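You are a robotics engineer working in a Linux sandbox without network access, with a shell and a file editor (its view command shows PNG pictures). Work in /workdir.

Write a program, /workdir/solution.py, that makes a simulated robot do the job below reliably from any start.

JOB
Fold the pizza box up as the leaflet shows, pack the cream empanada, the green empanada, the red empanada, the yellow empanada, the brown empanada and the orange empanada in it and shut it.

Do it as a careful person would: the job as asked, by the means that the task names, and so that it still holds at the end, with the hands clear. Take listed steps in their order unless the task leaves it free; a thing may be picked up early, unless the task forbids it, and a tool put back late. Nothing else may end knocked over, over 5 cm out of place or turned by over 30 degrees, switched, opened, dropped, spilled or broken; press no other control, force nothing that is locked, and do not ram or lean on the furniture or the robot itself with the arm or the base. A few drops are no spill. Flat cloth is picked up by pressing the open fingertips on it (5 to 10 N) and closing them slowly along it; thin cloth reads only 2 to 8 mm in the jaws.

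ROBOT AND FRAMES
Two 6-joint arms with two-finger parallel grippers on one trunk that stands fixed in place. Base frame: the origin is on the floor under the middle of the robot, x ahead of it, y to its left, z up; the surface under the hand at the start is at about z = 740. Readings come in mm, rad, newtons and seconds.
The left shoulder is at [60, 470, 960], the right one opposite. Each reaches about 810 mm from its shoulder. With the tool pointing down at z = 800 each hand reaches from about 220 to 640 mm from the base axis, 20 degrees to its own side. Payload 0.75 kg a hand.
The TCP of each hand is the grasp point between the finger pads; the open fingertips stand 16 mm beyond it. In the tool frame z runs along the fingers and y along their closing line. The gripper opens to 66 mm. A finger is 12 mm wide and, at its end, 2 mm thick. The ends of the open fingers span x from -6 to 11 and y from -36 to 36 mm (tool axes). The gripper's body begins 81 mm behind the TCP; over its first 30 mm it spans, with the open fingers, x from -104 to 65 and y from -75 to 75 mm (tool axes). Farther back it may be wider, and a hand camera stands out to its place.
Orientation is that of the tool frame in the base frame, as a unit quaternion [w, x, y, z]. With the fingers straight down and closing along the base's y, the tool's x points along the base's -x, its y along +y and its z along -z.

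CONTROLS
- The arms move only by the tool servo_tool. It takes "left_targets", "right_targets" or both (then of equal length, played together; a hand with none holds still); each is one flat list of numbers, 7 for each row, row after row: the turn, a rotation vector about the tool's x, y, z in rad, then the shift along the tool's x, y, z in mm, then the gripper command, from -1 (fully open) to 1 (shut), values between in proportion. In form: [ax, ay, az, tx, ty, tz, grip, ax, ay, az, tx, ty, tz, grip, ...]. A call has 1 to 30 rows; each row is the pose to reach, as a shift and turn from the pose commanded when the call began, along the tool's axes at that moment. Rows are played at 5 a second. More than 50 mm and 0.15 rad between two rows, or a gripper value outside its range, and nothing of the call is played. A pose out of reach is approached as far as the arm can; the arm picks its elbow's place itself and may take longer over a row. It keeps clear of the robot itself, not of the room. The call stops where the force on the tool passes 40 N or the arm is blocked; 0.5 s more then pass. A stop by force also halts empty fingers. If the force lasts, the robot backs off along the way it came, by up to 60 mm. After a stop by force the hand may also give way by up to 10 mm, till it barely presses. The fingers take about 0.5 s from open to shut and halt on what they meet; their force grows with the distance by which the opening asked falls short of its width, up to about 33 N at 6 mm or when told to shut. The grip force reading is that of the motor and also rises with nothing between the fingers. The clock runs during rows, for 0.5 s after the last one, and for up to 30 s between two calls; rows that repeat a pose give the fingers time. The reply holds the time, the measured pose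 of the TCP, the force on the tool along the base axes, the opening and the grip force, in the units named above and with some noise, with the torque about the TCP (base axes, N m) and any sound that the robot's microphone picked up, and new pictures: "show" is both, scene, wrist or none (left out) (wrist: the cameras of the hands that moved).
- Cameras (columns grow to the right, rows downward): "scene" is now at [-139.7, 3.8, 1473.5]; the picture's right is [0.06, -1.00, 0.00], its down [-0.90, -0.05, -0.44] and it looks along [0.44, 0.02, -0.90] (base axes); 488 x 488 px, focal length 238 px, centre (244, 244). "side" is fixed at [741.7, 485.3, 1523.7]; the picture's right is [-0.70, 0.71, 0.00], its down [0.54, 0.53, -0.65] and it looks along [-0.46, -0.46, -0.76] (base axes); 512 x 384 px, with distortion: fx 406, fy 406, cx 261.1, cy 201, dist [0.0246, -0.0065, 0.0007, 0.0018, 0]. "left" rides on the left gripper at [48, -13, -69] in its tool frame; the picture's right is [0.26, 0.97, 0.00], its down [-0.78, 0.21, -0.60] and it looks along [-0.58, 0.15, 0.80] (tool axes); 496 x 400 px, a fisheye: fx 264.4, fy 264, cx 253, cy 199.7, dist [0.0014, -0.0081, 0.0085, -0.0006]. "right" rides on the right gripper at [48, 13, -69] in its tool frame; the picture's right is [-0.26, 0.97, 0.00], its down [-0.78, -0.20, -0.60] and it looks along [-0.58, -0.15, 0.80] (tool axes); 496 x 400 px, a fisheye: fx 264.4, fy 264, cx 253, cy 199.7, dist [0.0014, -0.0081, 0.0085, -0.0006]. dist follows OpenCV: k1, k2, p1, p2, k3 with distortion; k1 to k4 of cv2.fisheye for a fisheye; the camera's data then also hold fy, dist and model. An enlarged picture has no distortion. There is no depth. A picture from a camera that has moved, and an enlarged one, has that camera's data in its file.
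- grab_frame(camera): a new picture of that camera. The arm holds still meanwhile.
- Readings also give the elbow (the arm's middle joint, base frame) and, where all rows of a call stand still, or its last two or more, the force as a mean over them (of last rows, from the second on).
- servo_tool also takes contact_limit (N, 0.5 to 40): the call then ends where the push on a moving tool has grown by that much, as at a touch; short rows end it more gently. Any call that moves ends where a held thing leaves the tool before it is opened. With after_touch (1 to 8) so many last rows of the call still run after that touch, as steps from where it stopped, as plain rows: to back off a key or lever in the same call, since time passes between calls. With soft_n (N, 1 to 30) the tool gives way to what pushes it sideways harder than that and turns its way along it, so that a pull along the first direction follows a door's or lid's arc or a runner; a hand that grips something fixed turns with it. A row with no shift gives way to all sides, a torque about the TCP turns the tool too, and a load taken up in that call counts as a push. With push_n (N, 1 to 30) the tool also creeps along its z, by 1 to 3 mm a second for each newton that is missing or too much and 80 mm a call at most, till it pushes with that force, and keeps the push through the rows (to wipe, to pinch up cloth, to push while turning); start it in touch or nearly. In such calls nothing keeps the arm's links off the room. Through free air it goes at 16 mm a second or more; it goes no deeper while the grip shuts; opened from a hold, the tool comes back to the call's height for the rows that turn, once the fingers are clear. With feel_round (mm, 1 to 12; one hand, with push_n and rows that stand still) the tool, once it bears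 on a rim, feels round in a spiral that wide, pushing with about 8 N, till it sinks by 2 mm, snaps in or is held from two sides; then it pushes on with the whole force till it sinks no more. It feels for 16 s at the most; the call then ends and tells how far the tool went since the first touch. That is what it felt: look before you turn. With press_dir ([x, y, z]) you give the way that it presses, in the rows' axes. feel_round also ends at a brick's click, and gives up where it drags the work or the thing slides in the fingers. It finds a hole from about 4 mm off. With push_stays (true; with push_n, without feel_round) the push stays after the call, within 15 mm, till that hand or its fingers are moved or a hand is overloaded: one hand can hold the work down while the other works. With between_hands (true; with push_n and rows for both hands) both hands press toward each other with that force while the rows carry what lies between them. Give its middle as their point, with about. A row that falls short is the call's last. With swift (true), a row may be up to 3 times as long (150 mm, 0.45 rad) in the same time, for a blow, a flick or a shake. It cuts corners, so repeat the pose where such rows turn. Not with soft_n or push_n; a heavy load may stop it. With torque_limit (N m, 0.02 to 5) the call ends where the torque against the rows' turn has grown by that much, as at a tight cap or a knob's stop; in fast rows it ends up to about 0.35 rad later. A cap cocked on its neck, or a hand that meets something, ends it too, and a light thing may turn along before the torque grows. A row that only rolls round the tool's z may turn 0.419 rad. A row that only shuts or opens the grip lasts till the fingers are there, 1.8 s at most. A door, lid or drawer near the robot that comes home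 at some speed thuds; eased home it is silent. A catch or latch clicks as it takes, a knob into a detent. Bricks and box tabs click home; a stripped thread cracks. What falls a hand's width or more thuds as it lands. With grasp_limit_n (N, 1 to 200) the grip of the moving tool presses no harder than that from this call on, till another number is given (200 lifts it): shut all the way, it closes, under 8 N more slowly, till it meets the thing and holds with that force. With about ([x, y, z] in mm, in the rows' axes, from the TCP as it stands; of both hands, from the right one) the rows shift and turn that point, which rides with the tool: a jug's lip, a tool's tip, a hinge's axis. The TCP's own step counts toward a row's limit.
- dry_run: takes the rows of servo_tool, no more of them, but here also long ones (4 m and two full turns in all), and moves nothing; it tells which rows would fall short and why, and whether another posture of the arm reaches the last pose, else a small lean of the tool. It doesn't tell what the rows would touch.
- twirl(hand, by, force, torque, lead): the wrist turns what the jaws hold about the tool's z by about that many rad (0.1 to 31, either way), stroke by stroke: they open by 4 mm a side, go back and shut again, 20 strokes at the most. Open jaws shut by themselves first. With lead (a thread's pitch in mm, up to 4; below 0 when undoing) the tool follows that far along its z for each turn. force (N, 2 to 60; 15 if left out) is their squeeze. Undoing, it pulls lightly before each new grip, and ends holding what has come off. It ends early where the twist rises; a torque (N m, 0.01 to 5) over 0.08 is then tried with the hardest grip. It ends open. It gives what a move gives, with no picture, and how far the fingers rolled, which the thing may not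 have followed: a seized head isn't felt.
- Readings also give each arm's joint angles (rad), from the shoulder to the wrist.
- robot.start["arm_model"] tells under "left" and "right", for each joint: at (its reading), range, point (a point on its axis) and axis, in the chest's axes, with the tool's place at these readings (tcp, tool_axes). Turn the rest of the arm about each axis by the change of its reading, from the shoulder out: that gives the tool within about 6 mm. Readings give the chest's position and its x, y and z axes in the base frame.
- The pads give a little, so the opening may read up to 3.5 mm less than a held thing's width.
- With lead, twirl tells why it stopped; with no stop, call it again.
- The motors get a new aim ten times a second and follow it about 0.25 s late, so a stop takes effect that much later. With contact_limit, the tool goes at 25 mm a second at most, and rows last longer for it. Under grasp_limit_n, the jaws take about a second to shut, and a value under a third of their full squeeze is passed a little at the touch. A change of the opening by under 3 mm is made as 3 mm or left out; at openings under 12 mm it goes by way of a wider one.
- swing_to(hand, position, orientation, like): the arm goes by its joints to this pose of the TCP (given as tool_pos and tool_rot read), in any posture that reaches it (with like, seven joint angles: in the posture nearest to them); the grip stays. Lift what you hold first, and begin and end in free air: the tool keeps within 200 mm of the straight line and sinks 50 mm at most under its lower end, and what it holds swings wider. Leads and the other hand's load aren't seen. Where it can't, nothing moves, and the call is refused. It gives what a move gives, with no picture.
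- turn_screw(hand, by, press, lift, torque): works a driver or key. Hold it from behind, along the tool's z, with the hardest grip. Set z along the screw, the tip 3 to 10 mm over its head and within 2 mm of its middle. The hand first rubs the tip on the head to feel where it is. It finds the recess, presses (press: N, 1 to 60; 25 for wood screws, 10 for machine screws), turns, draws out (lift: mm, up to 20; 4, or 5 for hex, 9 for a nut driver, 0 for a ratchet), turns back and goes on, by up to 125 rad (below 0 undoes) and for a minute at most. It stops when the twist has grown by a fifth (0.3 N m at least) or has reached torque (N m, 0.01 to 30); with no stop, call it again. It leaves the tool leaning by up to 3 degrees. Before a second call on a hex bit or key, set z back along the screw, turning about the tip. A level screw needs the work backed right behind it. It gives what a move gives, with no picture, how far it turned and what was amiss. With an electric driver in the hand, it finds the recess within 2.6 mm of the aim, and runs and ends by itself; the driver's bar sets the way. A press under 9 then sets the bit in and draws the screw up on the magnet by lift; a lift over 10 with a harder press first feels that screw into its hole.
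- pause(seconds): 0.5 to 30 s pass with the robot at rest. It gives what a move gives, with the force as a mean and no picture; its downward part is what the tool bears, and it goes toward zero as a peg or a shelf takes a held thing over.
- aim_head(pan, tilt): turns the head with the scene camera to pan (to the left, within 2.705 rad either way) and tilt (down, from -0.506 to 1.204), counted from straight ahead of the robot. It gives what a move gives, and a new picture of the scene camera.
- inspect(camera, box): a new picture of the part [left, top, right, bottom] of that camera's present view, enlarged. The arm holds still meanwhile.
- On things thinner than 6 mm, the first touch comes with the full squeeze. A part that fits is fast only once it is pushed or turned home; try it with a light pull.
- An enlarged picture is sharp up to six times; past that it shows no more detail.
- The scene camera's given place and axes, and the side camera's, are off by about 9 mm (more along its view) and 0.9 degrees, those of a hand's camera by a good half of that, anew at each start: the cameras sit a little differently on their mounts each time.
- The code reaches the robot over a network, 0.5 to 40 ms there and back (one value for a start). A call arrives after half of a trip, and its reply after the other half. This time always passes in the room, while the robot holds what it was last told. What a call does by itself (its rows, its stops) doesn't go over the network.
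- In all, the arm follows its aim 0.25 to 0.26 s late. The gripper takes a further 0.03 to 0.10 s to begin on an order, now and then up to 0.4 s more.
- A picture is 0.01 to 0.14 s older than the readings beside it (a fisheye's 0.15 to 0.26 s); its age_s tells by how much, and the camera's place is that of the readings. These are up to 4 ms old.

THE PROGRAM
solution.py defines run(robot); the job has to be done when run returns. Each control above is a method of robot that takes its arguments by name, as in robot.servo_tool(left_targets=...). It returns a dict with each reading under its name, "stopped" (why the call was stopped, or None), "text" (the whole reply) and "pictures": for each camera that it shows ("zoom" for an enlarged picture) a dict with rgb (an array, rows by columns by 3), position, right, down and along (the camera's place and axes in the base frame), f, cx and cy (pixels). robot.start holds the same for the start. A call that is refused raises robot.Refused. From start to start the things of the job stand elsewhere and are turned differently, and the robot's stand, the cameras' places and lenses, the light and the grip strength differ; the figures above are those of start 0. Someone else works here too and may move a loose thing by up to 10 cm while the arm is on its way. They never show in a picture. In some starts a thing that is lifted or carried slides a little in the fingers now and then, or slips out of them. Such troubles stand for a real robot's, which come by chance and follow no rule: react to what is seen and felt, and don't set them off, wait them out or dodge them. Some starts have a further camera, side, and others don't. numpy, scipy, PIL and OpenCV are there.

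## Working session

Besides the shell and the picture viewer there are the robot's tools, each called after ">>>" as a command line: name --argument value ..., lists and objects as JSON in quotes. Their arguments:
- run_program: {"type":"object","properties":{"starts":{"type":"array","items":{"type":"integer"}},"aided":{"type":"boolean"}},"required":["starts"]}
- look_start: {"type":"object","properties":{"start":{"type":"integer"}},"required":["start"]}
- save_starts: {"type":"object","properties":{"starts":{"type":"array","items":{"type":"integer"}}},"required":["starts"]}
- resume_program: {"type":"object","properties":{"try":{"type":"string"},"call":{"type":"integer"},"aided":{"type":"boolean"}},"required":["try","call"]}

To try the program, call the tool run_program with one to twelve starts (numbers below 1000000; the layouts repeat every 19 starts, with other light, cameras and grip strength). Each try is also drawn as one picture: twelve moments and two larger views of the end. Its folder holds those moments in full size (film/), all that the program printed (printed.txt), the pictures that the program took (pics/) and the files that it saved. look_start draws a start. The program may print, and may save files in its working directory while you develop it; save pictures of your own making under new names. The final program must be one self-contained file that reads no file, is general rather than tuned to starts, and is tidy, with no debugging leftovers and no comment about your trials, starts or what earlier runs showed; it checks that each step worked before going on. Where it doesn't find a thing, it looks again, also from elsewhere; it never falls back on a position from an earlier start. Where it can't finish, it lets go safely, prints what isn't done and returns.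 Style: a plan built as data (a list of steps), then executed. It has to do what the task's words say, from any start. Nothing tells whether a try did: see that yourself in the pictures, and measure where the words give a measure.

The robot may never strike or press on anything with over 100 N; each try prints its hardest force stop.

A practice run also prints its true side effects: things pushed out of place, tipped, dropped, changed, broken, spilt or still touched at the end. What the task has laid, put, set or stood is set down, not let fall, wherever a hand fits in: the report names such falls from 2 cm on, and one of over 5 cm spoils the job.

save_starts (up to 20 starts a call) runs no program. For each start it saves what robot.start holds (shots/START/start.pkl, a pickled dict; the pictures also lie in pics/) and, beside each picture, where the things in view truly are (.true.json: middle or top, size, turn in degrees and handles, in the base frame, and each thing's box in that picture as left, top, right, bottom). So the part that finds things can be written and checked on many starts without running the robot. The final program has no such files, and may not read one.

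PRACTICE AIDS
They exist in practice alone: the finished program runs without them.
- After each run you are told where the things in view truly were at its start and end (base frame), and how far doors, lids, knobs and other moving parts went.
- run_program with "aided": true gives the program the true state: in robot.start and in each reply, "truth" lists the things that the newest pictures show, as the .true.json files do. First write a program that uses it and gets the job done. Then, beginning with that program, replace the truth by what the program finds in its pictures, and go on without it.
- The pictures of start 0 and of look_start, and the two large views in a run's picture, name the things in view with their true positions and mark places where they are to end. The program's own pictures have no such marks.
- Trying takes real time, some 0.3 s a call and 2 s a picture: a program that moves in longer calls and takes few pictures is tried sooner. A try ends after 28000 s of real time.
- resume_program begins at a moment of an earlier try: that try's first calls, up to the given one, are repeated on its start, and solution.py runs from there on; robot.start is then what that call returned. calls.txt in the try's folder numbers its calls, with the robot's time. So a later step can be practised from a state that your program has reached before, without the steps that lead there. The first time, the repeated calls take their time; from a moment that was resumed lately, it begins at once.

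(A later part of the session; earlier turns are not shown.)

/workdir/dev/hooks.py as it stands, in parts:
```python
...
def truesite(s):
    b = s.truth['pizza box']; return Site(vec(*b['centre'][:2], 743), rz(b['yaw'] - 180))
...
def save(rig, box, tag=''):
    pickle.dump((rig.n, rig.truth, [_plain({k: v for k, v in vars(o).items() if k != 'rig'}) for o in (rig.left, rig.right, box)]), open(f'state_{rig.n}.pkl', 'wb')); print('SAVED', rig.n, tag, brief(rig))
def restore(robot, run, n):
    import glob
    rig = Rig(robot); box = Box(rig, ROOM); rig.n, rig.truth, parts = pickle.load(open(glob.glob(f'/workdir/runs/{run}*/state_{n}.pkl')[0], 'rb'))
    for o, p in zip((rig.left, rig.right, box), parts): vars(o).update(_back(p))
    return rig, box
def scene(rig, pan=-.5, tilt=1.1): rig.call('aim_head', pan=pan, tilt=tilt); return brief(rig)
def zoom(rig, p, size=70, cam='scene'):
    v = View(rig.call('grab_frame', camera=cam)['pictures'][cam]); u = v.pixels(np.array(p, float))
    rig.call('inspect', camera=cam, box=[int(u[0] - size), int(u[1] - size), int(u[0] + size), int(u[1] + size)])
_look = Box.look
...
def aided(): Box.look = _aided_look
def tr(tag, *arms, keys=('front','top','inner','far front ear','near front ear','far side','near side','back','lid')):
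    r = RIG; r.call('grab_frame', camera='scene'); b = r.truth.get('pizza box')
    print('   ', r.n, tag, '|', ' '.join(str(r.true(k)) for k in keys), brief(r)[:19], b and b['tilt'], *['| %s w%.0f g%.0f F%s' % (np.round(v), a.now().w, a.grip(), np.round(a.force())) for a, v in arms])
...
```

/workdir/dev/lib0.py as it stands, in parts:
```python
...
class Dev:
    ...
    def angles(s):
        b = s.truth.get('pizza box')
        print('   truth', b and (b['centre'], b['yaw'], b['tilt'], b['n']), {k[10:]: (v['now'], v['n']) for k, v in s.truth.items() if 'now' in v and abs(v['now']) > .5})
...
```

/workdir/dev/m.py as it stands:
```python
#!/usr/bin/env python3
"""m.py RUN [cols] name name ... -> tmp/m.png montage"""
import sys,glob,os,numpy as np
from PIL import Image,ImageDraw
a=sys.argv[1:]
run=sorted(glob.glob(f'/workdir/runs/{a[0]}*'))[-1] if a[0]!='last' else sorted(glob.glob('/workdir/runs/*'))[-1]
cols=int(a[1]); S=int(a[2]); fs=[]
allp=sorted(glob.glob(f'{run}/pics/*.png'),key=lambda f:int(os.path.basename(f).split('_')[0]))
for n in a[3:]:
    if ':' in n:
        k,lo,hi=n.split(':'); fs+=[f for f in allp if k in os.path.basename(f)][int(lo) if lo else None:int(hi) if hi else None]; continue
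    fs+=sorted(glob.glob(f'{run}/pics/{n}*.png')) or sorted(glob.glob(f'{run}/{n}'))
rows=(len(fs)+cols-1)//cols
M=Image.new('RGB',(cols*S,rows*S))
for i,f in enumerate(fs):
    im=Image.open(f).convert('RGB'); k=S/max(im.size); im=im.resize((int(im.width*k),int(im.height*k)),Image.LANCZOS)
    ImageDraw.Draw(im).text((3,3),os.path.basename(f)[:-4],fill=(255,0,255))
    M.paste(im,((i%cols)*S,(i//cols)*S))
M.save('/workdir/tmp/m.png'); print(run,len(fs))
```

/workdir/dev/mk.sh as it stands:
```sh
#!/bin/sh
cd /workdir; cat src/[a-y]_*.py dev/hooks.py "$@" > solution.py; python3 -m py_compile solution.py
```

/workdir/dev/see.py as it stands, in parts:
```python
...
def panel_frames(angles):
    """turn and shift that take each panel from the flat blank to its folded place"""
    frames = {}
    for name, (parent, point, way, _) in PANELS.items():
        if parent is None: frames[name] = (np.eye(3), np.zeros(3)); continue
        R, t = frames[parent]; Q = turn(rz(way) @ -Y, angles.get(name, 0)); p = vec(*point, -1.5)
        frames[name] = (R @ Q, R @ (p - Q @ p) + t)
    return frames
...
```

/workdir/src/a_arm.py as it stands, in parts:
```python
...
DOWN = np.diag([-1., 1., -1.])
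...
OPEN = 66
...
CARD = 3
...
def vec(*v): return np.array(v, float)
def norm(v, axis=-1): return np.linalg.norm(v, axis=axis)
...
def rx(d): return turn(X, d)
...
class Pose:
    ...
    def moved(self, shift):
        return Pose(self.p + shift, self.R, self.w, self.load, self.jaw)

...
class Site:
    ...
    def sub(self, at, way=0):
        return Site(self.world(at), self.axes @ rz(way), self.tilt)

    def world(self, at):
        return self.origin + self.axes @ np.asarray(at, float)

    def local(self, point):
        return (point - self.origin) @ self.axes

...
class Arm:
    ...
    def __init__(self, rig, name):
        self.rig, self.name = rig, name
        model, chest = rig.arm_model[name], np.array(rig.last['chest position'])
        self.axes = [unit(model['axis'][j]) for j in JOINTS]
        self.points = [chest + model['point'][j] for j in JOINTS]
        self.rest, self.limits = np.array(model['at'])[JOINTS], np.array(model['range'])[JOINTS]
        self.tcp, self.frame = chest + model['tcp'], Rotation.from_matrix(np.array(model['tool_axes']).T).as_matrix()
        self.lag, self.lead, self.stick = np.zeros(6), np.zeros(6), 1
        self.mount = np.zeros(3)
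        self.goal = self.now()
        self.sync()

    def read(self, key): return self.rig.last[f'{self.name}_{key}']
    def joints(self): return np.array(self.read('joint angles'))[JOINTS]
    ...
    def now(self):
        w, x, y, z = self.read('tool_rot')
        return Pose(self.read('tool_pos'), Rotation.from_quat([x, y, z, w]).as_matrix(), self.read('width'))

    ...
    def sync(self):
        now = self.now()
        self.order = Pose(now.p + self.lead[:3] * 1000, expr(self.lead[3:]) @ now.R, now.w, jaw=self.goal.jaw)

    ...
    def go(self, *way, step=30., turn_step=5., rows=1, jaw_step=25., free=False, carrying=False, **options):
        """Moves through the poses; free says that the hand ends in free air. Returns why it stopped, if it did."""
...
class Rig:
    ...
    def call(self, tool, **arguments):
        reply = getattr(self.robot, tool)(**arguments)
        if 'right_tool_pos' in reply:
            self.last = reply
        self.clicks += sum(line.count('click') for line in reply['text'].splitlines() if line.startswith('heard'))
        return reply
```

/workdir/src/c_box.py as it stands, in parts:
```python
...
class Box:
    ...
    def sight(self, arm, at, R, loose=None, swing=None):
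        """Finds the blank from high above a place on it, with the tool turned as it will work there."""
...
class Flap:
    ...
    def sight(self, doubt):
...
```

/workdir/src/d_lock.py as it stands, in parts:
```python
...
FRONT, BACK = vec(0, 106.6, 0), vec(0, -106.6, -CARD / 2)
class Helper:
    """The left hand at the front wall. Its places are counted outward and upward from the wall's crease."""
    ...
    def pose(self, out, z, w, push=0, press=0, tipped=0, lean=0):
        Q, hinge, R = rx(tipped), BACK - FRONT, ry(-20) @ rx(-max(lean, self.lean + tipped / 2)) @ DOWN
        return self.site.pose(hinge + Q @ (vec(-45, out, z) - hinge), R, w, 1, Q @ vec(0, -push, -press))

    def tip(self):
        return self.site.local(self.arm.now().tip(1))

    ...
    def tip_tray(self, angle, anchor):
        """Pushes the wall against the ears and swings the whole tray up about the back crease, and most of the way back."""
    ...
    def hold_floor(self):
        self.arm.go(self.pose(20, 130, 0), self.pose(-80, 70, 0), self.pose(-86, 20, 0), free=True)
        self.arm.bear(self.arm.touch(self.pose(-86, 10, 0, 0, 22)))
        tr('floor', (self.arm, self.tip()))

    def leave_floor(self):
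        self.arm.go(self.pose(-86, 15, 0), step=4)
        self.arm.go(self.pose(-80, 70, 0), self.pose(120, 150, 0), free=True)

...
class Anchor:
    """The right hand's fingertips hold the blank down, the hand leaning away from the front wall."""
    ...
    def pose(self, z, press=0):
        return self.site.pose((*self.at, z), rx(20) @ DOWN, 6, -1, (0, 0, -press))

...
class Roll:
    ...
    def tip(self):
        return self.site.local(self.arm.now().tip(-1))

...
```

View /workdir/runs/103_start4/film.png

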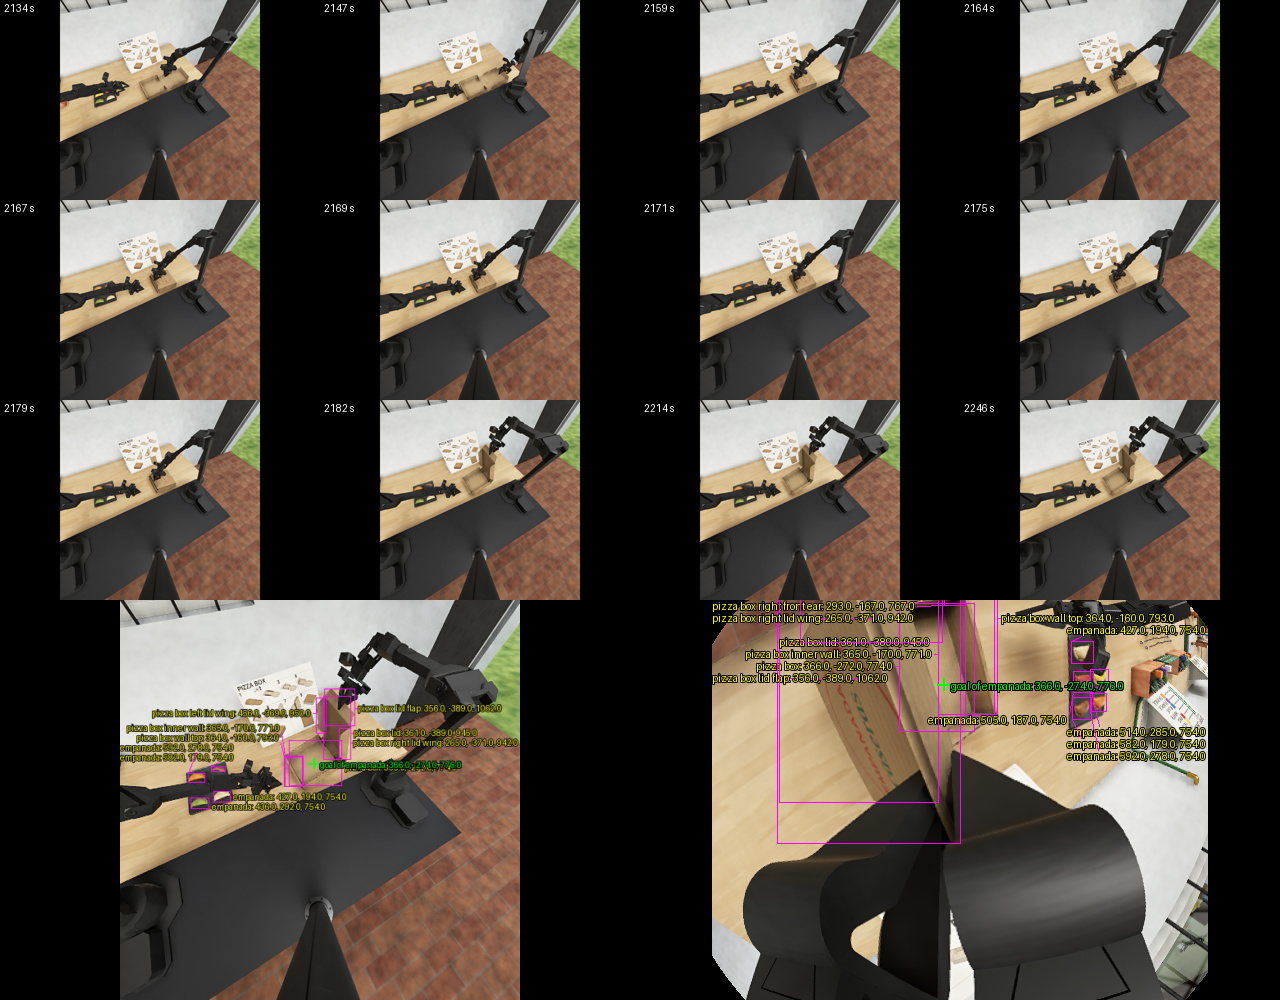

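```bash
cd /workdir; cat runs/103_start4/printed.txt | head -20; cat runs/103_start4/calls.txt | tail -50 | cut -c1-150 | head -20
```

```text
    1724 under | 89 88 91 90' 90 89' 89' 6' -2 [337, -218, 742] -1 0 | [ -19. -340.    5.] w66 g0 F[ 0. -1.  1.]
    1728 slid | 6' 83 -99 94 [357, -340, 741] -2 0 | [ -1. -27.  87.] w7 g5 F[-2. -1.  3.] | [-8.  4. 37.] w0 g19 F[-3.  4.  2.]
    1731 held | 6' 87 -98 94 [357, -339, 741] -3 0 | [  2. -23.  74.] w7 g6 F[-1. -2.  0.] | [-10.  52.  71.] w0 g18 F[ 4. -4. -3.]
SAVED 1731 held [357, -339, 741] -3 fs=89' ns=89' fw=96 nw=94 flap=-98 front=89 top=88 inner=91 back=6' lid=87 ffe=90' nfe=90 fbe=101' nbe=93'
    1733 push | 6' 88 -98 94 [357, -339, 741] -3 0 | [  2. -22.  74.] w7 g6 F[-1. -1.  1.] | [-9. 18. 87.] w0 g19 F[-2.  5.  2.]
    1735 push | 6' 88 -98 94 [357, -339, 741] -3 0 | [  2. -22.  74.] w7 g6 F[-1. -1.  1.] | [-9.  5. 83.] w0 g18 F[-2.  5.  1.]
    1737 push | 6' 88 -98 94 [357, -339, 741] -3 0 | [  2. -22.  74.] w7 g6 F[-2. -1.  1.] | [ -8. -10.  80.] w0 g19 F[-2.  4.  2.]
    1739 push | 6' 88 -98 94 [357, -339, 741] -3 0 | [  2. -22.  74.] w7 g6 F[-1. -1.  1.] | [ -9. -23.  79.] w0 g18 F[-3.  4.  1.]
    1742 down | 6' 89 -99 94 [357, -337, 741] -3 0 | [  2. -20.  68.] w7 g6 F[-1. -2.  2.] | [ -9. -22.  68.] w0 g19 F[-0.  1.  2.]
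    1745 down | 6' 90 -100 94 [358, -336, 741] -3 0 | [  3. -18.  63.] w7 g6 F[-0. -0.  4.] | [-11. -21.  56.] w0 g19 F[ 1. -1.  0.]
    1747 press | 6' 92 -102 94 [358, -336, 741] -3 0 | [  3. -18.  57.] w7 g7 F[ 0. -2. 14.] | [-11. -21.  56.] w0 g18 F[ 1. -1.  2.]
    1749 out | 6' 92 -104 94 [358, -336, 741] -3 0 | [  3. -18.  56.] w7 g6 F[ 0. -3. 12.] | [-13.  27.  62.] w0 g19 F[ 3. -5. -3.]
    1751 home | 6' 92 -123 94 [354, -340, 741] -3 0 | [ -5. -22.  40.] w2 g24 F[-2. -3. 14.] | [-13.  28.  62.] w0 g19 F[ 4. -4. -4.]
    1753 off | 6' 84 -116 94 [358, -332, 742] -3 0 | [ -1. -16.  68.] w2 g24 F[-0. -1. -3.] | [-13.  28.  62.] w0 g19 F[ 3. -4. -3.]
[366, -272, 774] 1 fs=89' ns=90' fw=96 nw=94 flap=-41 front=89 top=88 inner=91 back=6' lid=39 ffe=90' nfe=90 fbe=101' nbe=93'
[366, -272, 774] 1 fs=89' ns=90' fw=96 nw=94 flap=-41 front=89 top=88 inner=91 back=6' lid=39 ffe=90' nfe=90 fbe=101' nbe=93'
[366, -272, 774] 1 fs=89' ns=90' fw=96 nw=94 flap=-41 front=89 top=88 inner=91 back=6' lid=39 ffe=90' nfe=90 fbe=101' nbe=93'
1712 2132.0 s grab_frame
1713 2133.7 s servo_tool
1714 2134.7 s aim_head
1715 2136.2 s servo_tool
1716 2137.3 s pause
1717 2137.3 s grab_frame
1718 2139.0 s swing_to
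1719 2139.7 s servo_tool
1720 2140.8 s pause
1721 2140.8 s grab_frame
1722 2143.2 s servo_tool
1723 2146.7 s servo_tool
1724 2146.7 s grab_frame
1725 2153.4 s servo_tool
1726 2155.6 s servo_tool
1727 2159.1 s servo_tool
1728 2159.1 s grab_frame
1729 2160.6 s servo_tool
1730 2161.9 s servo_tool
1731 2161.9 s grab_frame
```

```bash
cd /workdir; cat >> dev/hooks.py <<'EOF'
def trueback(r):
    t = r.truth['pizza box lid']; c = truesite(r).local(vec(*t['centre']))
    def err(b):
        R, p = panel_frames({'back': b, 'lid': t['now']})['lid']; return norm((R @ vec(0, -256.5, -1.5) + p - c)[1:])
    b = min(np.arange(-5, 100, .5), key=err); return b, err(b)
EOF
cat > dev/t13.py <<'EOF'
def run(robot):
    aided(); rig,box=restore(robot,'101_start4',1714); a,l=rig.right,rig.left
    Anchor.pose=lambda self,z,press=0: self.site.pose((*self.at, z), rx(32) @ DOWN, 6, -1, (0, 0, -press))
    an=Anchor(box,(0,-138)); h=Helper(box); h.tip_tray(78,an); print(scene(rig),trueback(rig))
    box.sight(a,(0,-150),DOWN); box.rs=rs=box.site; l.go(h.pose(60,120,OPEN),free=True); h=Helper(box); box.ls=ls=h.site
    B=lambda s,z,f=0: ls.pose((-10,s,z),rx(-45)@DOWN,0,force=(0,0,-f))
    l.go(B(40,90),B(30,30),B(3,30),free=True); save(rig,box,'backed')
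    def A(back,lid,d,lean,w,off=0,f=0):
        R,t=panel_frames({'back':back,'lid':lid})['lid']; p=R@vec(0,-155-d,-CARD-off)+t
        return rs.pose((0,p[1],max(p[2],6)),rx(lean)@DOWN,w,1,(0,0,-f))
    def T(tag): tr(tag,(a,rs.local(a.now().tip(1))),(l,ls.local(l.now().tip())),keys=('back','lid','flap','near wing')); print('        b',trueback(rig))
    b=trueback(rig)[0]-2
    out=A(b,0,270,55,0,30); a.go(A(b,0,200,20,0).moved(Z*160),out.moved(Z*120),out,A(b,0,178,60,0,32),turn_step=7,free=True); T('under')
    for p in ((30,0,175,62,0,12),(55,0,165,62,0),(90,0,150,58,0),(90,25,125,50,15),(90,45,85,35,45),(90,58,50,28,62),(90,70,48,32,56)):
        a.go(A(*p),step=14); T(str(p))
    save(rig,box,'straddled'); zoom(rig,box.site.world((0,0,60)),60)
EOF
sh dev/mk.sh dev/t13.py
```

```text
(no output)
```

>>> resume_program --try "101_start4" --call 1714 --aided true

```text
start 4: the program crashed; ended at 2163 s after 22 calls; force stops 0; side effects: pz box front is still touched; pz box back is still touched; picture: runs/104_start4/film.png
truly, at the start (base frame, mm): pizza box middle [359.0, -200.0, 741.0], turned 179.0 degrees; empanada middle [427.0, 194.0, 754.0], turned -91.0 degrees; pizza box inside top [359.0, -201.0, 743.0], turned 179.0 degrees; empanada middle [436.0, 292.0, 754.0], turned -101.0 degrees; empanada middle [505.0, 187.0, 754.0], turned -98.0 degrees; empanada middle [514.0, 285.0, 754.0], turned -88.0 degrees; empanada middle [582.0, 179.0, 754.0], turned -90.0 degrees; empanada middle [592.0, 278.0, 754.0], turned -99.0 degrees; baking sheet middle [508.0, 236.0, 744.0], turned -95.0 degrees; pizza box front wall middle [360.0, -69.0, 741.0], turned to -0.0 degrees (shut 90.0, open 0.0); pizza box wall top middle [360.0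, -42.0, 741.0], turned to 0.0 degrees (shut 90.0, open 0.0); pizza box inner wall middle [360.0, -15.0, 741.0], turned to 0.0 degrees (shut 90.0, open 0.0); pizza box right front ear middle [234.0, -66.0, 741.0], turned to -0.0 degrees (shut 90.0, open 0.0); pizza box left front ear middle [485.0, -69.0, 741.0], turned to -0.0 degrees (shut 90.0, open 0.0); pizza box right side middle [233.0, -199.0, 741.0], turned to 0.0 degrees (shut 90.0, open 0.0); pizza box left side middle [484.0, -201.0, 741.0], turned to 0.0 degrees (shut 90.0, open 0.0)
truly, at the end (base frame, mm): pizza box middle [339.0, -305.0, 839.0], turned -176.0 degrees; empanada middle [427.0, 194.0, 754.0], turned -91.0 degrees; pizza box inside top [339.0, -307.0, 838.0], turned -176.0 degrees; empanada middle [436.0, 292.0, 754.0], turned -101.0 degrees; empanada middle [505.0, 187.0, 754.0], turned -98.0 degrees; empanada middle [514.0, 285.0, 754.0], turned -88.0 degrees; empanada middle [582.0, 179.0, 754.0], turned -90.0 degrees; empanada middle [592.0, 278.0, 754.0], turned -99.0 degrees; pizza box back wall middle [343.0, -373.0, 741.0], turned to 65.6 degrees (shut 90.0, open 0.0); pizza box left back ear middle [418.0, -362.0, 759.0], turned to 101.3 degrees (shut 90.0, open 0.0); pizza box front wall middle [337.0, -283.0, 945.0], turned to 90.5 degrees (shut 90.0, open 0.0); pizza box wall top middle [339.0, -306.0, 952.0], turned to 88.2 degrees (shut 90.0, open 0.0); pizza box inner wall middle [337.0, -286.0, 939.0], turned to 90.9 degrees (shut 90.0, open 0.0); pizza box right back ear middle [268.0, -373.0, 756.0], turned to 92.9 degrees (shut 90.0, open 0.0); pizza box lid middle [351.0, -498.0, 742.0], turned to 0.0 degrees (shut 90.0, open 0.0); pizza box left lid wing middle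 [446.0, -495.0, 760.0], turned to 96.5 degrees (shut 90.0, open 0.0)
truly, parts that move: pizza box front wall turns from 90 (shut) to 0 (open) degrees: -0 at the start, -0 to 90.5 on the way, 90.5 at the end; pizza box wall top turns from 90 (shut) to 0 (open) degrees: 0 at the start, 0 to 88.5 on the way, 88.2 at the end; pizza box inner wall turns from 90 (shut) to 0 (open) degrees: 0 at the start, 0 to 90.9 on the way, 90.9 at the end; pizza box right front ear turns from 90 (shut) to 0 (open) degrees: -0 at the start, -0 to 90.8 on the way, 90.8 at the end; pizza box left front ear turns from 90 (shut) to 0 (open) degrees: -0 at the start, -0 to -0 on the way, -0 at the end; pizza box right side turns from 90 (shut) to 0 (open) degrees: 0 at the start, 0 to 89.2 on the way, 89.2 at the end; pizza box left side turns from 90 (shut) to 0 (open) degrees: 0 at the start, 0 to 89.2 on the way, 89.2 at the end; pizza box back wall turns from 90 (shut) to 0 (open) degrees: 6.5 at the start, 0 to 65.6 on the way, 65.6 at the end
  [1728] weak fit (116, np.float64(0.31))
    1734 stand | 90 88 91 90' 90 89' 89 0 0' [338, -238, 742] 2  0 | [-54.   1.  27.] w66 g1 F[-4. 24.  4.]
  [1735] left hand out of reach, approached as far as the arm can: row 27 (row 27: joint 2 at its end (1 is at the shoulder); short by 11.0
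Traceback (most recent call last):
  File "solution.py", line 1080, in run
    an=Anchor(box,(0,-138)); h=Helper(box); h.tip_tray(78,an); print(scene(rig),trueback(rig))
                                            ~~~~~~~~~~^^^^^^^
  File "solution.py", line 826, in tip_tray
    self.arm.go(*[self.pose(0, 32, OPEN, 10, tipped=a) for a in (*np.linspace(5, angle, 8), *np.linspace(angle, 24, 6))], step=10)
    ~~~~~~~~~~~^^^^^^^^^^^^^^^^^^^^^^^^^^^^^^^^^^^^^^^^^^^^^^^^^^^^^^^^^^^^^^^^^^^^^^^^^^^^^^^^^^^^^^^^^^^^^^^^^^^^^^^^^^^^^^^^^^^
  File "solution.py", line 197, in go
    reply = self.rig.call('servo_tool', **{self.name + '_targets': floats(flat)}, **options)
  File "solution.py", line 1014, in <lambda>
    Rig.call = lambda s, tool, **k: _note(s, _call(s, tool, **k))
                                             ~~~~~^^^^^^^^^^^^^^
  File "solution.py", line 240, in call
    reply = getattr(self.robot, tool)(**arguments)
Refused: row 1 steps farther than a row can; nothing moved
```

```bash
cd /workdir; python3 - <<'EOF'
s=open('src/a_arm.py').read()
s=s.replace("""                self.sync()
            if reply['stopped'] and""","""                self.sync()
                return reply['stopped'] or 'out of reach'
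            if reply['stopped'] and""")
open('src/a_arm.py','w').write(s)
EOF
cat > dev/t13.py <<'EOF'
def run(robot):
    aided(); rig,box=restore(robot,'101_start4',1714); a,l=rig.right,rig.left
    h=Helper(box); box.ls=ls=h.site; h.hold_floor()
    box.sight(a,(0,-358),rx(25)@DOWN); box.rs=rs=box.site
    def T(tag): tr(tag,(a,rs.local(a.now().tip(1))),(l,ls.local(l.now().tip())),keys=('back','lid','flap','near wing')); print('        b',trueback(rig))
    def G(back,flap,w,off=0):
        R,t=panel_frames({'back':back,'flap':flap})['flap']; return rs.pose(R@vec(0,-372-off,-1.5)+t,R@rx(90)@DOWN,w,jaw=0 if w<4 else w)
    b,f=trueback(rig)[0]-2,box.angles['flap']
    a.go(G(b,f,24,60),G(b,f,24,4),free=True); a.go(G(b,f,3),rows=4); T('pinched')
    a.go(*[G(x,min(f,120-x),3) for x in np.linspace(b,45,5)],step=14); T('45')
    a.go(*[G(x,min(f,120-x),3) for x in np.linspace(50,80,4)],step=14); T('80')
    a.go(*[G(x,min(f,120-x),3) for x in np.linspace(70,20,5)],step=20); T('20')
    a.go(G(20,f,20),rows=3); a.go(G(20,f,20,70),free=True); T('free')
    def A(back,lid,d,lean,w,off=0,f=0):
        R,t=panel_frames({'back':back,'lid':lid})['lid']; p=R@vec(0,-155-d,-CARD-off)+t
        return rs.pose((0,p[1],max(p[2],6)),rx(lean)@DOWN,w,1,(0,0,-f))
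    b=trueback(rig)[0]-2
    out=A(b,0,270,55,0,30); a.go(out.moved(Z*130),out,A(b,0,178,60,0,32),turn_step=7,free=True); T('under')
    for p in ((30,0,175,62,0,12),(55,0,165,62,0),(90,0,150,58,0),(90,20,150,55,0),(90,38,150,50,0),(80,20,150,58,0),(55,10,165,62,0),(30,0,175,62,0),(30,0,270,55,0)):
        a.go(A(*p),step=14); T(str(p))
    h.leave_floor(); T('left'); save(rig,box,'creased')
    B=lambda s,z,f=0: ls.pose((-10,s,z),rx(-45)@DOWN,0,force=(0,0,-f))
    l.go(B(40,90),B(30,30),B(3,30),free=True)
    for p in ((30,0,175,62,0,12),(55,0,165,62,0),(70,20,150,58,0),(85,30,125,50,15),(90,45,85,35,45),(90,58,50,28,62),(90,70,48,32,56)):
        a.go(A(*p),step=14); T(str(p))
    save(rig,box,'straddled'); zoom(rig,box.site.world((0,0,60)),60)
EOF
sh dev/mk.sh dev/t13.py
```

```text
(no output)
```

>>> resume_program --try "101_start4" --call 1714 --aided true

```text
start 4: the program ran to its end; ended at 2204 s after 65 calls; force stops 0; side effects: pz box front is still touched; pz box back is still touched; pz box lid is still touched; picture: runs/105_start4/film.png
truly, at the start (base frame, mm): pizza box middle [359.0, -200.0, 741.0], turned 179.0 degrees; empanada middle [427.0, 194.0, 754.0], turned -91.0 degrees; pizza box inside top [359.0, -201.0, 743.0], turned 179.0 degrees; empanada middle [436.0, 292.0, 754.0], turned -101.0 degrees; empanada middle [505.0, 187.0, 754.0], turned -98.0 degrees; empanada middle [514.0, 285.0, 754.0], turned -88.0 degrees; empanada middle [582.0, 179.0, 754.0], turned -90.0 degrees; empanada middle [592.0, 278.0, 754.0], turned -99.0 degrees; baking sheet middle [508.0, 236.0, 744.0], turned -95.0 degrees; pizza box front wall middle [360.0, -69.0, 741.0], turned to -0.0 degrees (shut 90.0, open 0.0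); pizza box wall top middle [360.0, -42.0, 741.0], turned to 0.0 degrees (shut 90.0, open 0.0); pizza box inner wall middle [360.0, -15.0, 741.0], turned to 0.0 degrees (shut 90.0, open 0.0); pizza box right front ear middle [234.0, -66.0, 741.0], turned to -0.0 degrees (shut 90.0, open 0.0); pizza box left front ear middle [485.0, -69.0, 741.0], turned to -0.0 degrees (shut 90.0, open 0.0); pizza box right side middle [233.0, -199.0, 741.0], turned to 0.0 degrees (shut 90.0, open 0.0); pizza box left side middle [484.0, -201.0, 741.0], turned to 0.0 degrees (shut 90.0, open 0.0)
truly, at the end (base frame, mm): pizza box middle [330.0, -212.0, 741.0], turned 178.0 degrees; empanada middle [427.0, 194.0, 754.0], turned -91.0 degrees; pizza box inside top [330.0, -214.0, 743.0], turned 178.0 degrees; empanada middle [436.0, 292.0, 754.0], turned -101.0 degrees; empanada middle [505.0, 187.0, 754.0], turned -98.0 degrees; empanada middle [514.0, 285.0, 754.0], turned -88.0 degrees; empanada middle [582.0, 179.0, 754.0], turned -90.0 degrees; empanada middle [592.0, 278.0, 754.0], turned -99.0 degrees; pizza box front wall middle [333.0, -105.0, 766.0], turned to 89.4 degrees (shut 90.0, open 0.0); pizza box wall top middle [333.0, -109.0, 790.0], turned to 88.4 degrees (shut 90.0, open 0.0); pizza box inner wall middle [333.0, -112.0, 766.0], turned to 90.8 degrees (shut 90.0, open 0.0); pizza box left back ear middle [402.0, -312.0, 766.0], turned to 101.3 degrees (shut 90.0, open 0.0); pizza box back wall middle [327.0, -318.0, 766.0], turned to 90.6 degrees (shut 90.0, open 0.0); pizza box right front ear middle [260.0, -107.0, 766.0], turned to 89.6 degrees (shut 90.0, open 0.0); pizza box lid middle [329.0, -229.0, 838.0], turned to 60.8 degrees (shut 90.0, open 0.0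); pizza box left lid wing middle [424.0, -220.0, 823.0], turned to 96.5 degrees (shut 90.0, open 0.0)
truly, parts that move: pizza box front wall turns from 90 (shut) to 0 (open) degrees: -0 at the start, -0 to 90.4 on the way, 89.4 at the end; pizza box wall top turns from 90 (shut) to 0 (open) degrees: 0 at the start, 0 to 88.8 on the way, 88.4 at the end; pizza box inner wall turns from 90 (shut) to 0 (open) degrees: 0 at the start, 0 to 90.8 on the way, 90.8 at the end; pizza box right front ear turns from 90 (shut) to 0 (open) degrees: -0 at the start, -0 to 89.9 on the way, 89.6 at the end; pizza box left front ear turns from 90 (shut) to 0 (open) degrees: -0 at the start, -0 to 89.6 on the way, 89.6 at the end; pizza box right side turns from 90 (shut) to 0 (open) degrees: 0 at the start, 0 to 89.2 on the way, 89.2 at the end; pizza box left side turns from 90 (shut) to 0 (open) degrees: 0 at the start, 0 to 89.2 on the way, 89.2 at the end; pizza box back wall turns from 90 (shut) to 0 (open) degrees: 6.5 at the start, 6.5 to 90.6 on the way, 90.6 at the end
 g19 F[-3.  2. -0.] | [-52. -77.  16.] w0 g19 F[ 2.  1. 28.]
        b (np.float64(52.0), np.float64(0.8036006397665412))
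    1757 (30, 0, 175, 62, 0) | 6' 10 54 94' [327, -206, 741] -2 0 | [  -0. -297.  108.] w0 g18 F[-3.  3.  1.] | [-52. -77.  16.] w0 g19 F[ 2.  1. 27.]
        b (np.float64(34.0), np.float64(0.589077488869129))
    1759 (30, 0, 270, 55, 0) | 6' 10' 54 94' [327, -206, 741] -2 0 | [  -1. -381.  157.] w0 g19 F[-1.  0. -2.] | [-52. -77.  16.] w0 g18 F[ 2.  2. 27.]
        b (np.float64(34.0), np.float64(0.589077488869129))
    1762 left | 6' 10 54 94' [329, -215, 741] -3 0 | [  -1. -382.  157.] w0 g19 F[ 0.  0. -2.] | [-49. 121. 148.] w0 g19 F[ 2. -3. -3.]
        b (np.float64(32.5), np.float64(0.07968783165970637))
SAVED 1762 creased [329, -215, 741] -3 fs=89' ns=89' fw=96 nw=94' flap=54 front=89 top=88 inner=91 back=6' lid=10 ffe=90 nfe=90 fbe=101' nbe=93'
    1765 (30, 0, 175, 62, 0, 12) | 6' 10 54 94' [329, -215, 741] -3 0 | [  -0. -306.   99.] w0 g19 F[ 1. -2.  2.] | [-6.  4. 28.] w0 g19 F[-3.  6.  2.]
        b (np.float64(32.5), np.float64(0.07968783165970637))
    1767 (55, 0, 165, 62, 0) | 6' 12 54 94' [329, -215, 742] -3 0 | [  -1. -229.  173.] w0 g18 F[ 1. -3. -2.] | [-6.  4. 28.] w0 g19 F[-2.  4.  2.]
        b (np.float64(49.0), np.float64(0.6871184550787105))
    1769 (70, 20, 150, 58, 0) | 6' 18 54 94' [329, -212, 742] -3 0 | [  -1. -123.  194.] w0 g19 F[ 1. -0. -2.] | [-6.  4. 28.] w0 g19 F[-3.  6.  3.]
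        b (np.float64(73.0), np.float64(0.2571055849860804))
    1771 (85, 30, 125, 50, 15) | 6' 22 54 94' [329, -212, 742] -3 0 | [  0. -61. 159.] w15 g0 F[-3. -3.  2.] | [-6.  4. 28.] w0 g20 F[-4.  4.  2.]
        b (np.float64(90.5), np.float64(0.5531332506413793))
    1773 (90, 45, 85, 35, 45) | 6' 41 54' 94' [329, -212, 741] -2 0 | [  3. -49. 108.] w45 g0 F[-3. -2.  1.] | [-6.  5. 27.] w0 g19 F[-2.  4.  2.]
        b (np.float64(90.5), np.float64(0.5863350544060405))
    1775 (90, 58, 50, 28, 62) | 91 53 54' 94' [330, -212, 741] -2 0 | [  0. -64.  74.] w62 g1 F[ 0. -1.  4.] | [-6.  5. 27.] w0 g19 F[-3.  5.  1.]
        b (np.float64(90.5), np.float64(0.599809598697363))
    1777 (90, 70, 48, 32, 56) | 91 61 54' 94' [330, -212, 741] -2 0 | [  0. -63.  64.] w56 g0 F[-1. -1.  7.] | [-6.  5. 27.] w0 g19 F[-2.  4.  1.]
        b (np.float64(90.5), np.float64(0.6524934599283746))
SAVED 1777 straddled [330, -212, 741] -2 fs=89' ns=89' fw=96' nw=94' flap=54' front=89 top=88 inner=91 back=91 lid=61 ffe=90 nfe=90 fbe=101 nbe=93'
```

```bash
cd /workdir; head -32 runs/105_start4/printed.txt | sed 's/np.float64//g' | cut -c1-170; python3 dev/m.py 105 2 500 zoom:: 
```

```text
    1724 floor | 89 89 91 90' 90 89' 89 6 -2' [329, -208, 746] -2 2 | [-51. -77.  16.] w0 g19 F[ 3. -3. 28.]
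  [1727] weak fit (131, (0.36))
    1730 pinched | 6' -3 56 94' [328, -207, 745] -2 2 | [  -1. -362.   26.] w2 g24 F[-1. -2.  0.] | [-51. -77.  16.] w0 g19 F[ 3. -2. 28.]
        b ((8.5), (0.8058176937958056))
    1732 45 | 6' 5 52 94' [326, -207, 742] -3 0 | [   5. -284.  192.] w2 g24 F[ 2. -2. -0.] | [-52. -77.  16.] w0 g19 F[ 2. -2. 27.]
        b ((42.5), (0.45210931493054646))
    1734 80 | 6' 14 40 94' [325, -207, 741] -3 0 | [   7. -147.  257.] w2 g24 F[ 1. -4.  4.] | [-52. -77.  16.] w0 g19 F[ 3. -2. 25.]
        b ((68.5), (0.3139259741243713))
    1736 20 | 6' 0 54 94' [327, -206, 741] -2 0 | [   0. -346.   95.] w2 g24 F[-4.  0.  2.] | [-52. -77.  16.] w0 g18 F[ 1.  2. 29.]
        b ((21.5), (0.44863095676793496))
    1739 free | 6' -1' 54 94' [327, -206, 741] -2 0 | [   2. -354.  166.] w20 g0 F[-0.  0. -1.] | [-52. -77.  16.] w0 g18 F[ 2.  2. 30.]
        b ((18.5), (1.0691465944762326))
    1741 under | 6' -1 54 94' [327, -206, 741] -2 0 | [  -1. -334.   30.] w0 g19 F[-0. -1.  1.] | [-52. -77.  16.] w0 g19 F[ 2.  1. 28.]
        b ((15.0), (0.85032068646766))
    1743 (30, 0, 175, 62, 0, 12) | 6' 1 54 94' [327, -206, 742] -2 0 | [  -1. -306.   98.] w0 g19 F[ 2. -2. -3.] | [-52. -77.  16.] w0 g18 F[ 2.  1. 29.]
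        b ((30.0), (0.47213307422024403))
    1745 (55, 0, 165, 62, 0) | 6' 5 54 94' [327, -206, 742] -2 0 | [  -2. -229.  171.] w0 g19 F[ 3. -2. -2.] | [-52. -77.  16.] w0 g18 F[ 2.  2. 30.]
        b ((52.5), (0.1743175561628272))
    1747 (90, 0, 150, 58, 0) | 6' 9 54 94' [327, -206, 742] -2 0 | [   3. -107.  198.] w0 g19 F[ 0. -1. -3.] | [-52. -77.  16.] w0 g18 F[ 3.  0. 29.]
        b ((83.0), (0.649493158525425))
    1749 (90, 20, 150, 55, 0) | 6' 17 54 94' [327, -206, 742] -2 0 | [  1. -57. 190.] w0 g19 F[-4. -2.  1.] | [-52. -77.  16.] w0 g19 F[ 1.  0. 29.]
        b ((91.0), (0.44331027869428025))
    1751 (90, 38, 150, 50, 0) | 6' 34 54 94' [327, -206, 742] -2 0 | [  3. -17. 165.] w0 g19 F[-3. -2.  2.] | [-52. -77.  16.] w0 g18 F[ 2.  1. 28.]
        b ((90.5), (0.38232008827019237))
    1753 (80, 20, 150, 58, 0) | 6' 22 54 94' [327, -206, 742] -2 0 | [ -2. -89. 193.] w0 g20 F[ 4. -0. -0.] | [-52. -77.  16.] w0 g19 F[ 2.  2. 29.]
        b ((78.0), (0.49408165551906463))
    1755 (55, 10, 165, 62, 0) | 6' 15 54 94' [327, -206, 742] -2 0 | [  -0. -204.  187.] w0 g19 F[-3.  2. -0.] | [-52. -77.  16.] w0 g19 F[ 2.  1. 28.]
        b ((52.0), (0.8036006397665412))
    1757 (30, 0, 175, 62, 0) | 6' 10 54 94' [327, -206, 741] -2 0 | [  -0. -297.  108.] w0 g18 F[-3.  3.  1.] | [-52. -77.  16.] w0 g19 F[ 2.  1. 27.]
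        b ((34.0), (0.589077488869129))
    1759 (30, 0, 270, 55, 0) | 6' 10' 54 94' [327, -206, 741] -2 0 | [  -1. -381.  157.] w0 g19 F[-1.  0. -2.] | [-52. -77.  16.] w0 g18 F[ 2.  2. 27.]
        b ((34.0), (0.589077488869129))
/workdir/runs/105_start4 1
```

View /workdir/tmp/m.png

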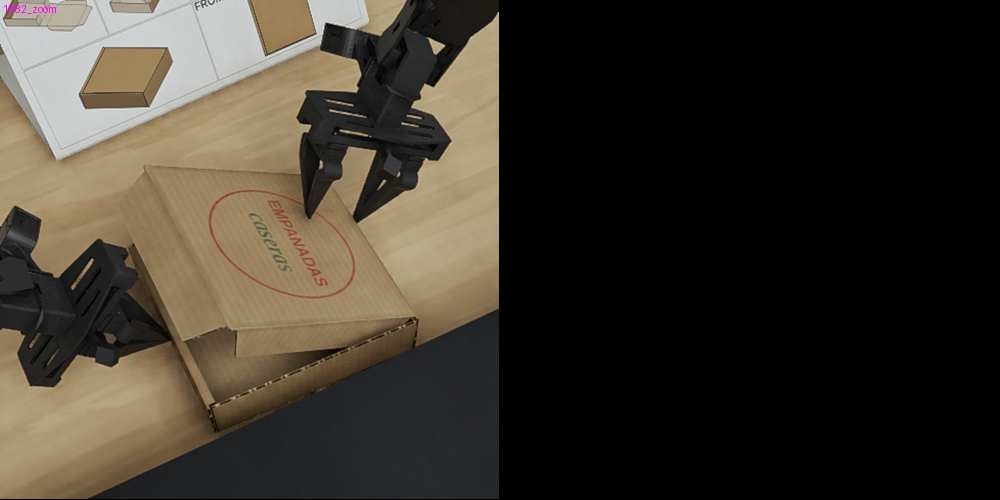

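```bash
cd /workdir; cat > dev/t14.py <<'EOF'
def run(robot):
    aided(); rig,box=restore(robot,'105_start4',1777); a,l=rig.right,rig.left; rs=box.rs
    def T(tag): tr(tag,(a,rs.local(a.now().tip(1))),(l,ls.local(l.now().tip())),keys=('lid','flap','near wing')); print('        b %.0f'%trueback(rig)[0])
    def A(back,lid,d,lean,w,off=0,f=0):
        R,t=panel_frames({'back':back,'lid':lid})['lid']; p=R@vec(0,-155-d,-CARD-off)+t
        return rs.pose((0,p[1],max(p[2],6)),rx(lean)@DOWN,w,1,(0,0,-f))
    ls=box.ls
    B=lambda s,z,f=0,w=0: ls.pose((-10,s,z),rx(-45)@DOWN,w,force=(0,0,-f))
    l.go(B(60,35),B(70,130,w=66),free=True); T('left away')
    box.site=ls.sub(-FRONT); box.angles['back']=trueback(rig)[0]; box.angles['lid']=rig.truth['pizza box lid']['now']
    print(_look(box,l,(10,10,5,2,2,2),{'lid':6,'back':4,'flap':3}),box.angles['lid'],box.angles['back'],box.angles['flap'], ls.local(box.site.world(FRONT))); ls=box.site.sub(FRONT)
    hold=a.goal
    for i in range(3):
        gap=180-trueback(rig)[0]-rig.truth['pizza box lid']['now']
        if gap<19: break
        hold=hold.moved(-Z*(gap-16)*.75); a.go(hold,rows=3); T('lower')
    gap=180-trueback(rig)[0]-rig.truth['pizza box lid']['now']
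    def P(gap,f,r=27):
        R,t=panel_frames({'back':90,'lid':90-gap,'flap':f})['flap']; p=R@vec(0,-358-r,-CARD)+t; return B(p[1]-106.6,p[2])
    l.go(P(gap,54).moved(ls.axes@vec(0,25,5)),free=True); box.ls=ls; save(rig,box,'ready')
    for g,f in ((gap,54),(gap,75),(16,95),(15,115),(11,115),(7,110)):
        l.go(P(g,f),step=4,show='wrist'); T('push %.0f %.0f'%(g,f))
    zoom(rig,box.site.world((0,0,60)),60)
    p=ls.local(l.now().tip()); l.go(B(p[1]+25,p[2]+6),step=3); T('off')
    a.go(hold.moved(vec(0,-8,4)),hold.moved(vec(0,-20,60)),step=3); T('right off'); zoom(rig,box.site.world((0,0,60)),60)
    a.go(hold.moved(vec(0,-8,4)),hold,step=8); l.go(B(20,110),B(-30,100),free=True); l.go(B(-30,51),B(-30,51,10),step=5); T('home')
    l.go(B(-30,60),step=3); a.go(hold.moved(vec(0,-8,4)),hold.moved(vec(0,-20,60)),step=3); l.go(B(60,150)); T('clear')
    zoom(rig,box.site.world((0,0,60)),60)
    for i in range(2): rig.call('pause',seconds=15); T('wait')
EOF
sh dev/mk.sh dev/t14.py
```

```text
(no output)
```

>>> resume_program --try "105_start4" --call 1777 --aided true

```text
start 4: the program ran to its end; ended at 2276 s after 45 calls; force stops 1, the hardest at 45 N; side effects: pz box lid is still touched; picture: runs/106_start4/film.png
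truly, at the start (base frame, mm): pizza box middle [359.0, -200.0, 741.0], turned 179.0 degrees; empanada middle [427.0, 194.0, 754.0], turned -91.0 degrees; pizza box inside top [359.0, -201.0, 743.0], turned 179.0 degrees; empanada middle [436.0, 292.0, 754.0], turned -101.0 degrees; empanada middle [505.0, 187.0, 754.0], turned -98.0 degrees; empanada middle [514.0, 285.0, 754.0], turned -88.0 degrees; empanada middle [582.0, 179.0, 754.0], turned -90.0 degrees; empanada middle [592.0, 278.0, 754.0], turned -99.0 degrees; baking sheet middle [508.0, 236.0, 744.0], turned -95.0 degrees; pizza box front wall middle [360.0, -69.0, 741.0], turned to -0.0 degrees (shut 90.0, open 0.0); pizza box wall top middle [360.0, -42.0, 741.0], turned to 0.0 degrees (shut 90.0, open 0.0); pizza box inner wall middle [360.0, -15.0, 741.0], turned to 0.0 degrees (shut 90.0, open 0.0); pizza box right front ear middle [234.0, -66.0, 741.0], turned to -0.0 degrees (shut 90.0, open 0.0); pizza box left front ear middle [485.0, -69.0, 741.0], turned to -0.0 degrees (shut 90.0, open 0.0); pizza box right side middle [233.0, -199.0, 741.0], turned to 0.0 degrees (shut 90.0, open 0.0); pizza box left side middle [484.0, -201.0, 741.0], turned to 0.0 degrees (shut 90.0, open 0.0)
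truly, at the end (base frame, mm): pizza box middle [341.0, -205.0, 741.0], turned 178.0 degrees; empanada middle [427.0, 194.0, 754.0], turned -91.0 degrees; pizza box inside top [341.0, -207.0, 743.0], turned 178.0 degrees; empanada middle [436.0, 292.0, 754.0], turned -101.0 degrees; empanada middle [505.0, 187.0, 754.0], turned -98.0 degrees; empanada middle [514.0, 285.0, 754.0], turned -88.0 degrees; empanada middle [582.0, 179.0, 754.0], turned -90.0 degrees; empanada middle [592.0, 278.0, 754.0], turned -99.0 degrees; pizza box lid middle [338.0, -273.0, 869.0], turned to 58.2 degrees (shut 90.0, open 0.0); pizza box left lid wing middle [434.0, -259.0, 861.0], turned to 96.3 degrees (shut 90.0, open 0.0); pizza box back wall middle [336.0, -321.0, 764.0], turned to 66.5 degrees (shut 90.0, open 0.0); pizza box left back ear middle [412.0, -311.0, 766.0], turned to 89.2 degrees (shut 90.0, open 0.0); pizza box wall top middle [345.0, -101.0, 790.0], turned to 87.7 degrees (shut 90.0, open 0.0); pizza box right back ear middle [262.0, -305.0, 766.0], turned to 89.3 degrees (shut 90.0, open 0.0); pizza box right lid wing middle [243.0, -251.0, 861.0], turned to 94.3 degrees (shut 90.0, open 0.0); pizza box front wall middle [345.0, -98.0, 766.0], turned to 89.4 degrees (shut 90.0, open 0.0)
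truly, parts that move: pizza box front wall turns from 90 (shut) to 0 (open) degrees: -0 at the start, -0 to 90.8 on the way, 89.4 at the end; pizza box wall top turns from 90 (shut) to 0 (open) degrees: 0 at the start, 0 to 88.8 on the way, 87.7 at the end; pizza box inner wall turns from 90 (shut) to 0 (open) degrees: 0 at the start, 0 to 91.4 on the way, 91.4 at the end; pizza box right front ear turns from 90 (shut) to 0 (open) degrees: -0 at the start, -0 to 91 on the way, 89.6 at the end; pizza box left front ear turns from 90 (shut) to 0 (open) degrees: -0 at the start, -0 to -0 on the way, -0 at the end; pizza box right side turns from 90 (shut) to 0 (open) degrees: 0 at the start, 0 to 89.2 on the way, 89.2 at the end; pizza box left side turns from 90 (shut) to 0 (open) degrees: 0 at the start, 0 to 89.2 on the way, 89.1 at the end; pizza box back wall turns from 90 (shut) to 0 (open) degrees: 6.5 at the start, 6.5 to 91.5 on the way, 66.5 at the end
68765604885462 [5.5 1.7 0.3]
    1783 lower | 60 53 94' [332, -211, 741] -2 0 | [  2. -62.  64.] w55 g0 F[-8. -6. 29.] | [-16.  69. 132.] w66 g0 F[ 2. -1. -3.]
        b 91
  [1784] stopped in row 3 (right hand): the force on the tool passed its limit at 45 N (the readings are from after the stop); the commande
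    1785 lower | 59 53 94' [334, -209, 741] -2 0 | [  4. -60.  64.] w56 g0 F[ 0. -1.  1.] | [-16.  69. 132.] w66 g0 F[ 0.  1. -0.]
        b 91
    1787 lower | 86 43 94' [334, -209, 741] -2 0 | [  4. -59.  41.] w57 g2 F[ 2. -0.  7.] | [-16.  69. 132.] w66 g0 F[-0.  0. -0.]
        b 92
SAVED 1788 ready [334, -209, 741] -2 fs=89' ns=89' fw=96' nw=94' flap=42 front=89 top=88 inner=91 back=91 lid=86 ffe=90' nfe=90 fbe=102 nbe=96'
    1790 push 3 54 | 84 58 94' [337, -213, 741] -3 0 | [  7. -64.  41.] w57 g2 F[-1. -7. 13.] | [-3. 13. 38.] w0 g18 F[-8. 20. 11.]
        b 92
    1792 push 3 75 | 83 63 94' [341, -219, 741] -3 0 | [ 11. -69.  42.] w57 g2 F[ -2. -11.  16.] | [ 2.  5. 40.] w0 g18 F[-10.  26.  18.]
        b 92
    1794 push 16 95 | 86 40 94' [338, -214, 741] -3 0 | [  7. -64.  40.] w57 g1 F[ 0. -2.  7.] | [-10. -12.  72.] w0 g18 F[-0.  0. -2.]
        b 92
    1796 push 15 115 | 86 39 94' [338, -214, 741] -3 0 | [  7. -64.  40.] w57 g0 F[ 1. -3.  7.] | [-10. -21.  73.] w0 g18 F[-3.  5.  2.]
        b 92
    1798 push 11 115 | 86 35 94' [338, -214, 741] -3 0 | [  7. -64.  40.] w57 g1 F[ 2. -3.  6.] | [-10. -21.  63.] w0 g18 F[ 1. -1.  2.]
        b 92
    1800 push 7 110 | 89 3 94' [338, -214, 741] -3 0 | [  7. -65.  39.] w56 g0 F[ 0. -4.  7.] | [-10. -23.  57.] w0 g18 F[-4.  5. 11.]
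        b 90
    1804 off | 88 14 94' [338, -212, 741] -3 0 | [  6. -63.  39.] w57 g1 F[ 1. -3.  9.] | [-11.   1.  59.] w0 g18 F[ 3. -4. -3.]
        b 91
    1806 right off | 87 36 94' [336, -212, 741] -3 0 | [  4. -80.  99.] w56 g0 F[-1. -1. -3.] | [-12.   1.  60.] w0 g18 F[ 2. -5. -3.]
        b 90
    1812 home | 90 2 94' [341, -206, 741] -2 0 | [  6. -62.  39.] w56 g0 F[-2.  0.  1.] | [-14. -33.  57.] w0 g18 F[-3.  2. 13.]
        b 90
    1816 clear | 58 26' 94 [341, -205, 741] -2 0 | [  3. -80. 100.] w56 g0 F[ 0. -0. -3.] | [-11.  62. 151.] w0 g18 F[ 4. -4. -3.]
        b 66
    1820 wait | 58 26' 94 [341, -205, 741] -2 0 | [  3. -80. 100.] w56 g0 F[-0. -0. -3.] | [-12.  64. 151.] w0 g18 F[ 3. -4. -2.]
        b 66
    1822 wait | 58 26' 94 [341, -205, 741] -2 0 | [  3. -80. 100.] w56 g0 F[-1.  0. -3.] | [-12.  64. 151.] w0 g18 F[ 4. -4. -1.]
        b 66
```

```bash
cd /workdir; head -5 runs/106_start4/printed.txt | cut -c1-200; python3 - <<'EOF'
s=open('dev/t14.py').read()
s=s.replace("    l.go(B(60,35),","    rs.origin=rs.origin-Z*13; a.go(A(90,45,48,28,66),A(90,66,44,28,66),A(90,72,48,32,57),step=4); T('again')\n    l.go(B(60,35),")
open('dev/t14.py','w').write(s)
EOF
sh dev/mk.sh dev/t14.py
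```

```text
    1779 left away | 61 53 94' [330, -212, 741] -2 0 | [  0. -63.  64.] w56 g0 F[-0. -2.  7.] | [-12.  70. 132.] w66 g0 F[ 1. -2. -2.]
        b 90
True 61.63682177298168 88.8755517922648 53.68765604885462 [5.5 1.7 0.3]
    1783 lower | 60 53 94' [332, -211, 741] -2 0 | [  2. -62.  64.] w55 g0 F[-8. -6. 29.] | [-16.  69. 132.] w66 g0 F[ 2. -1. -3.]
        b 91
```

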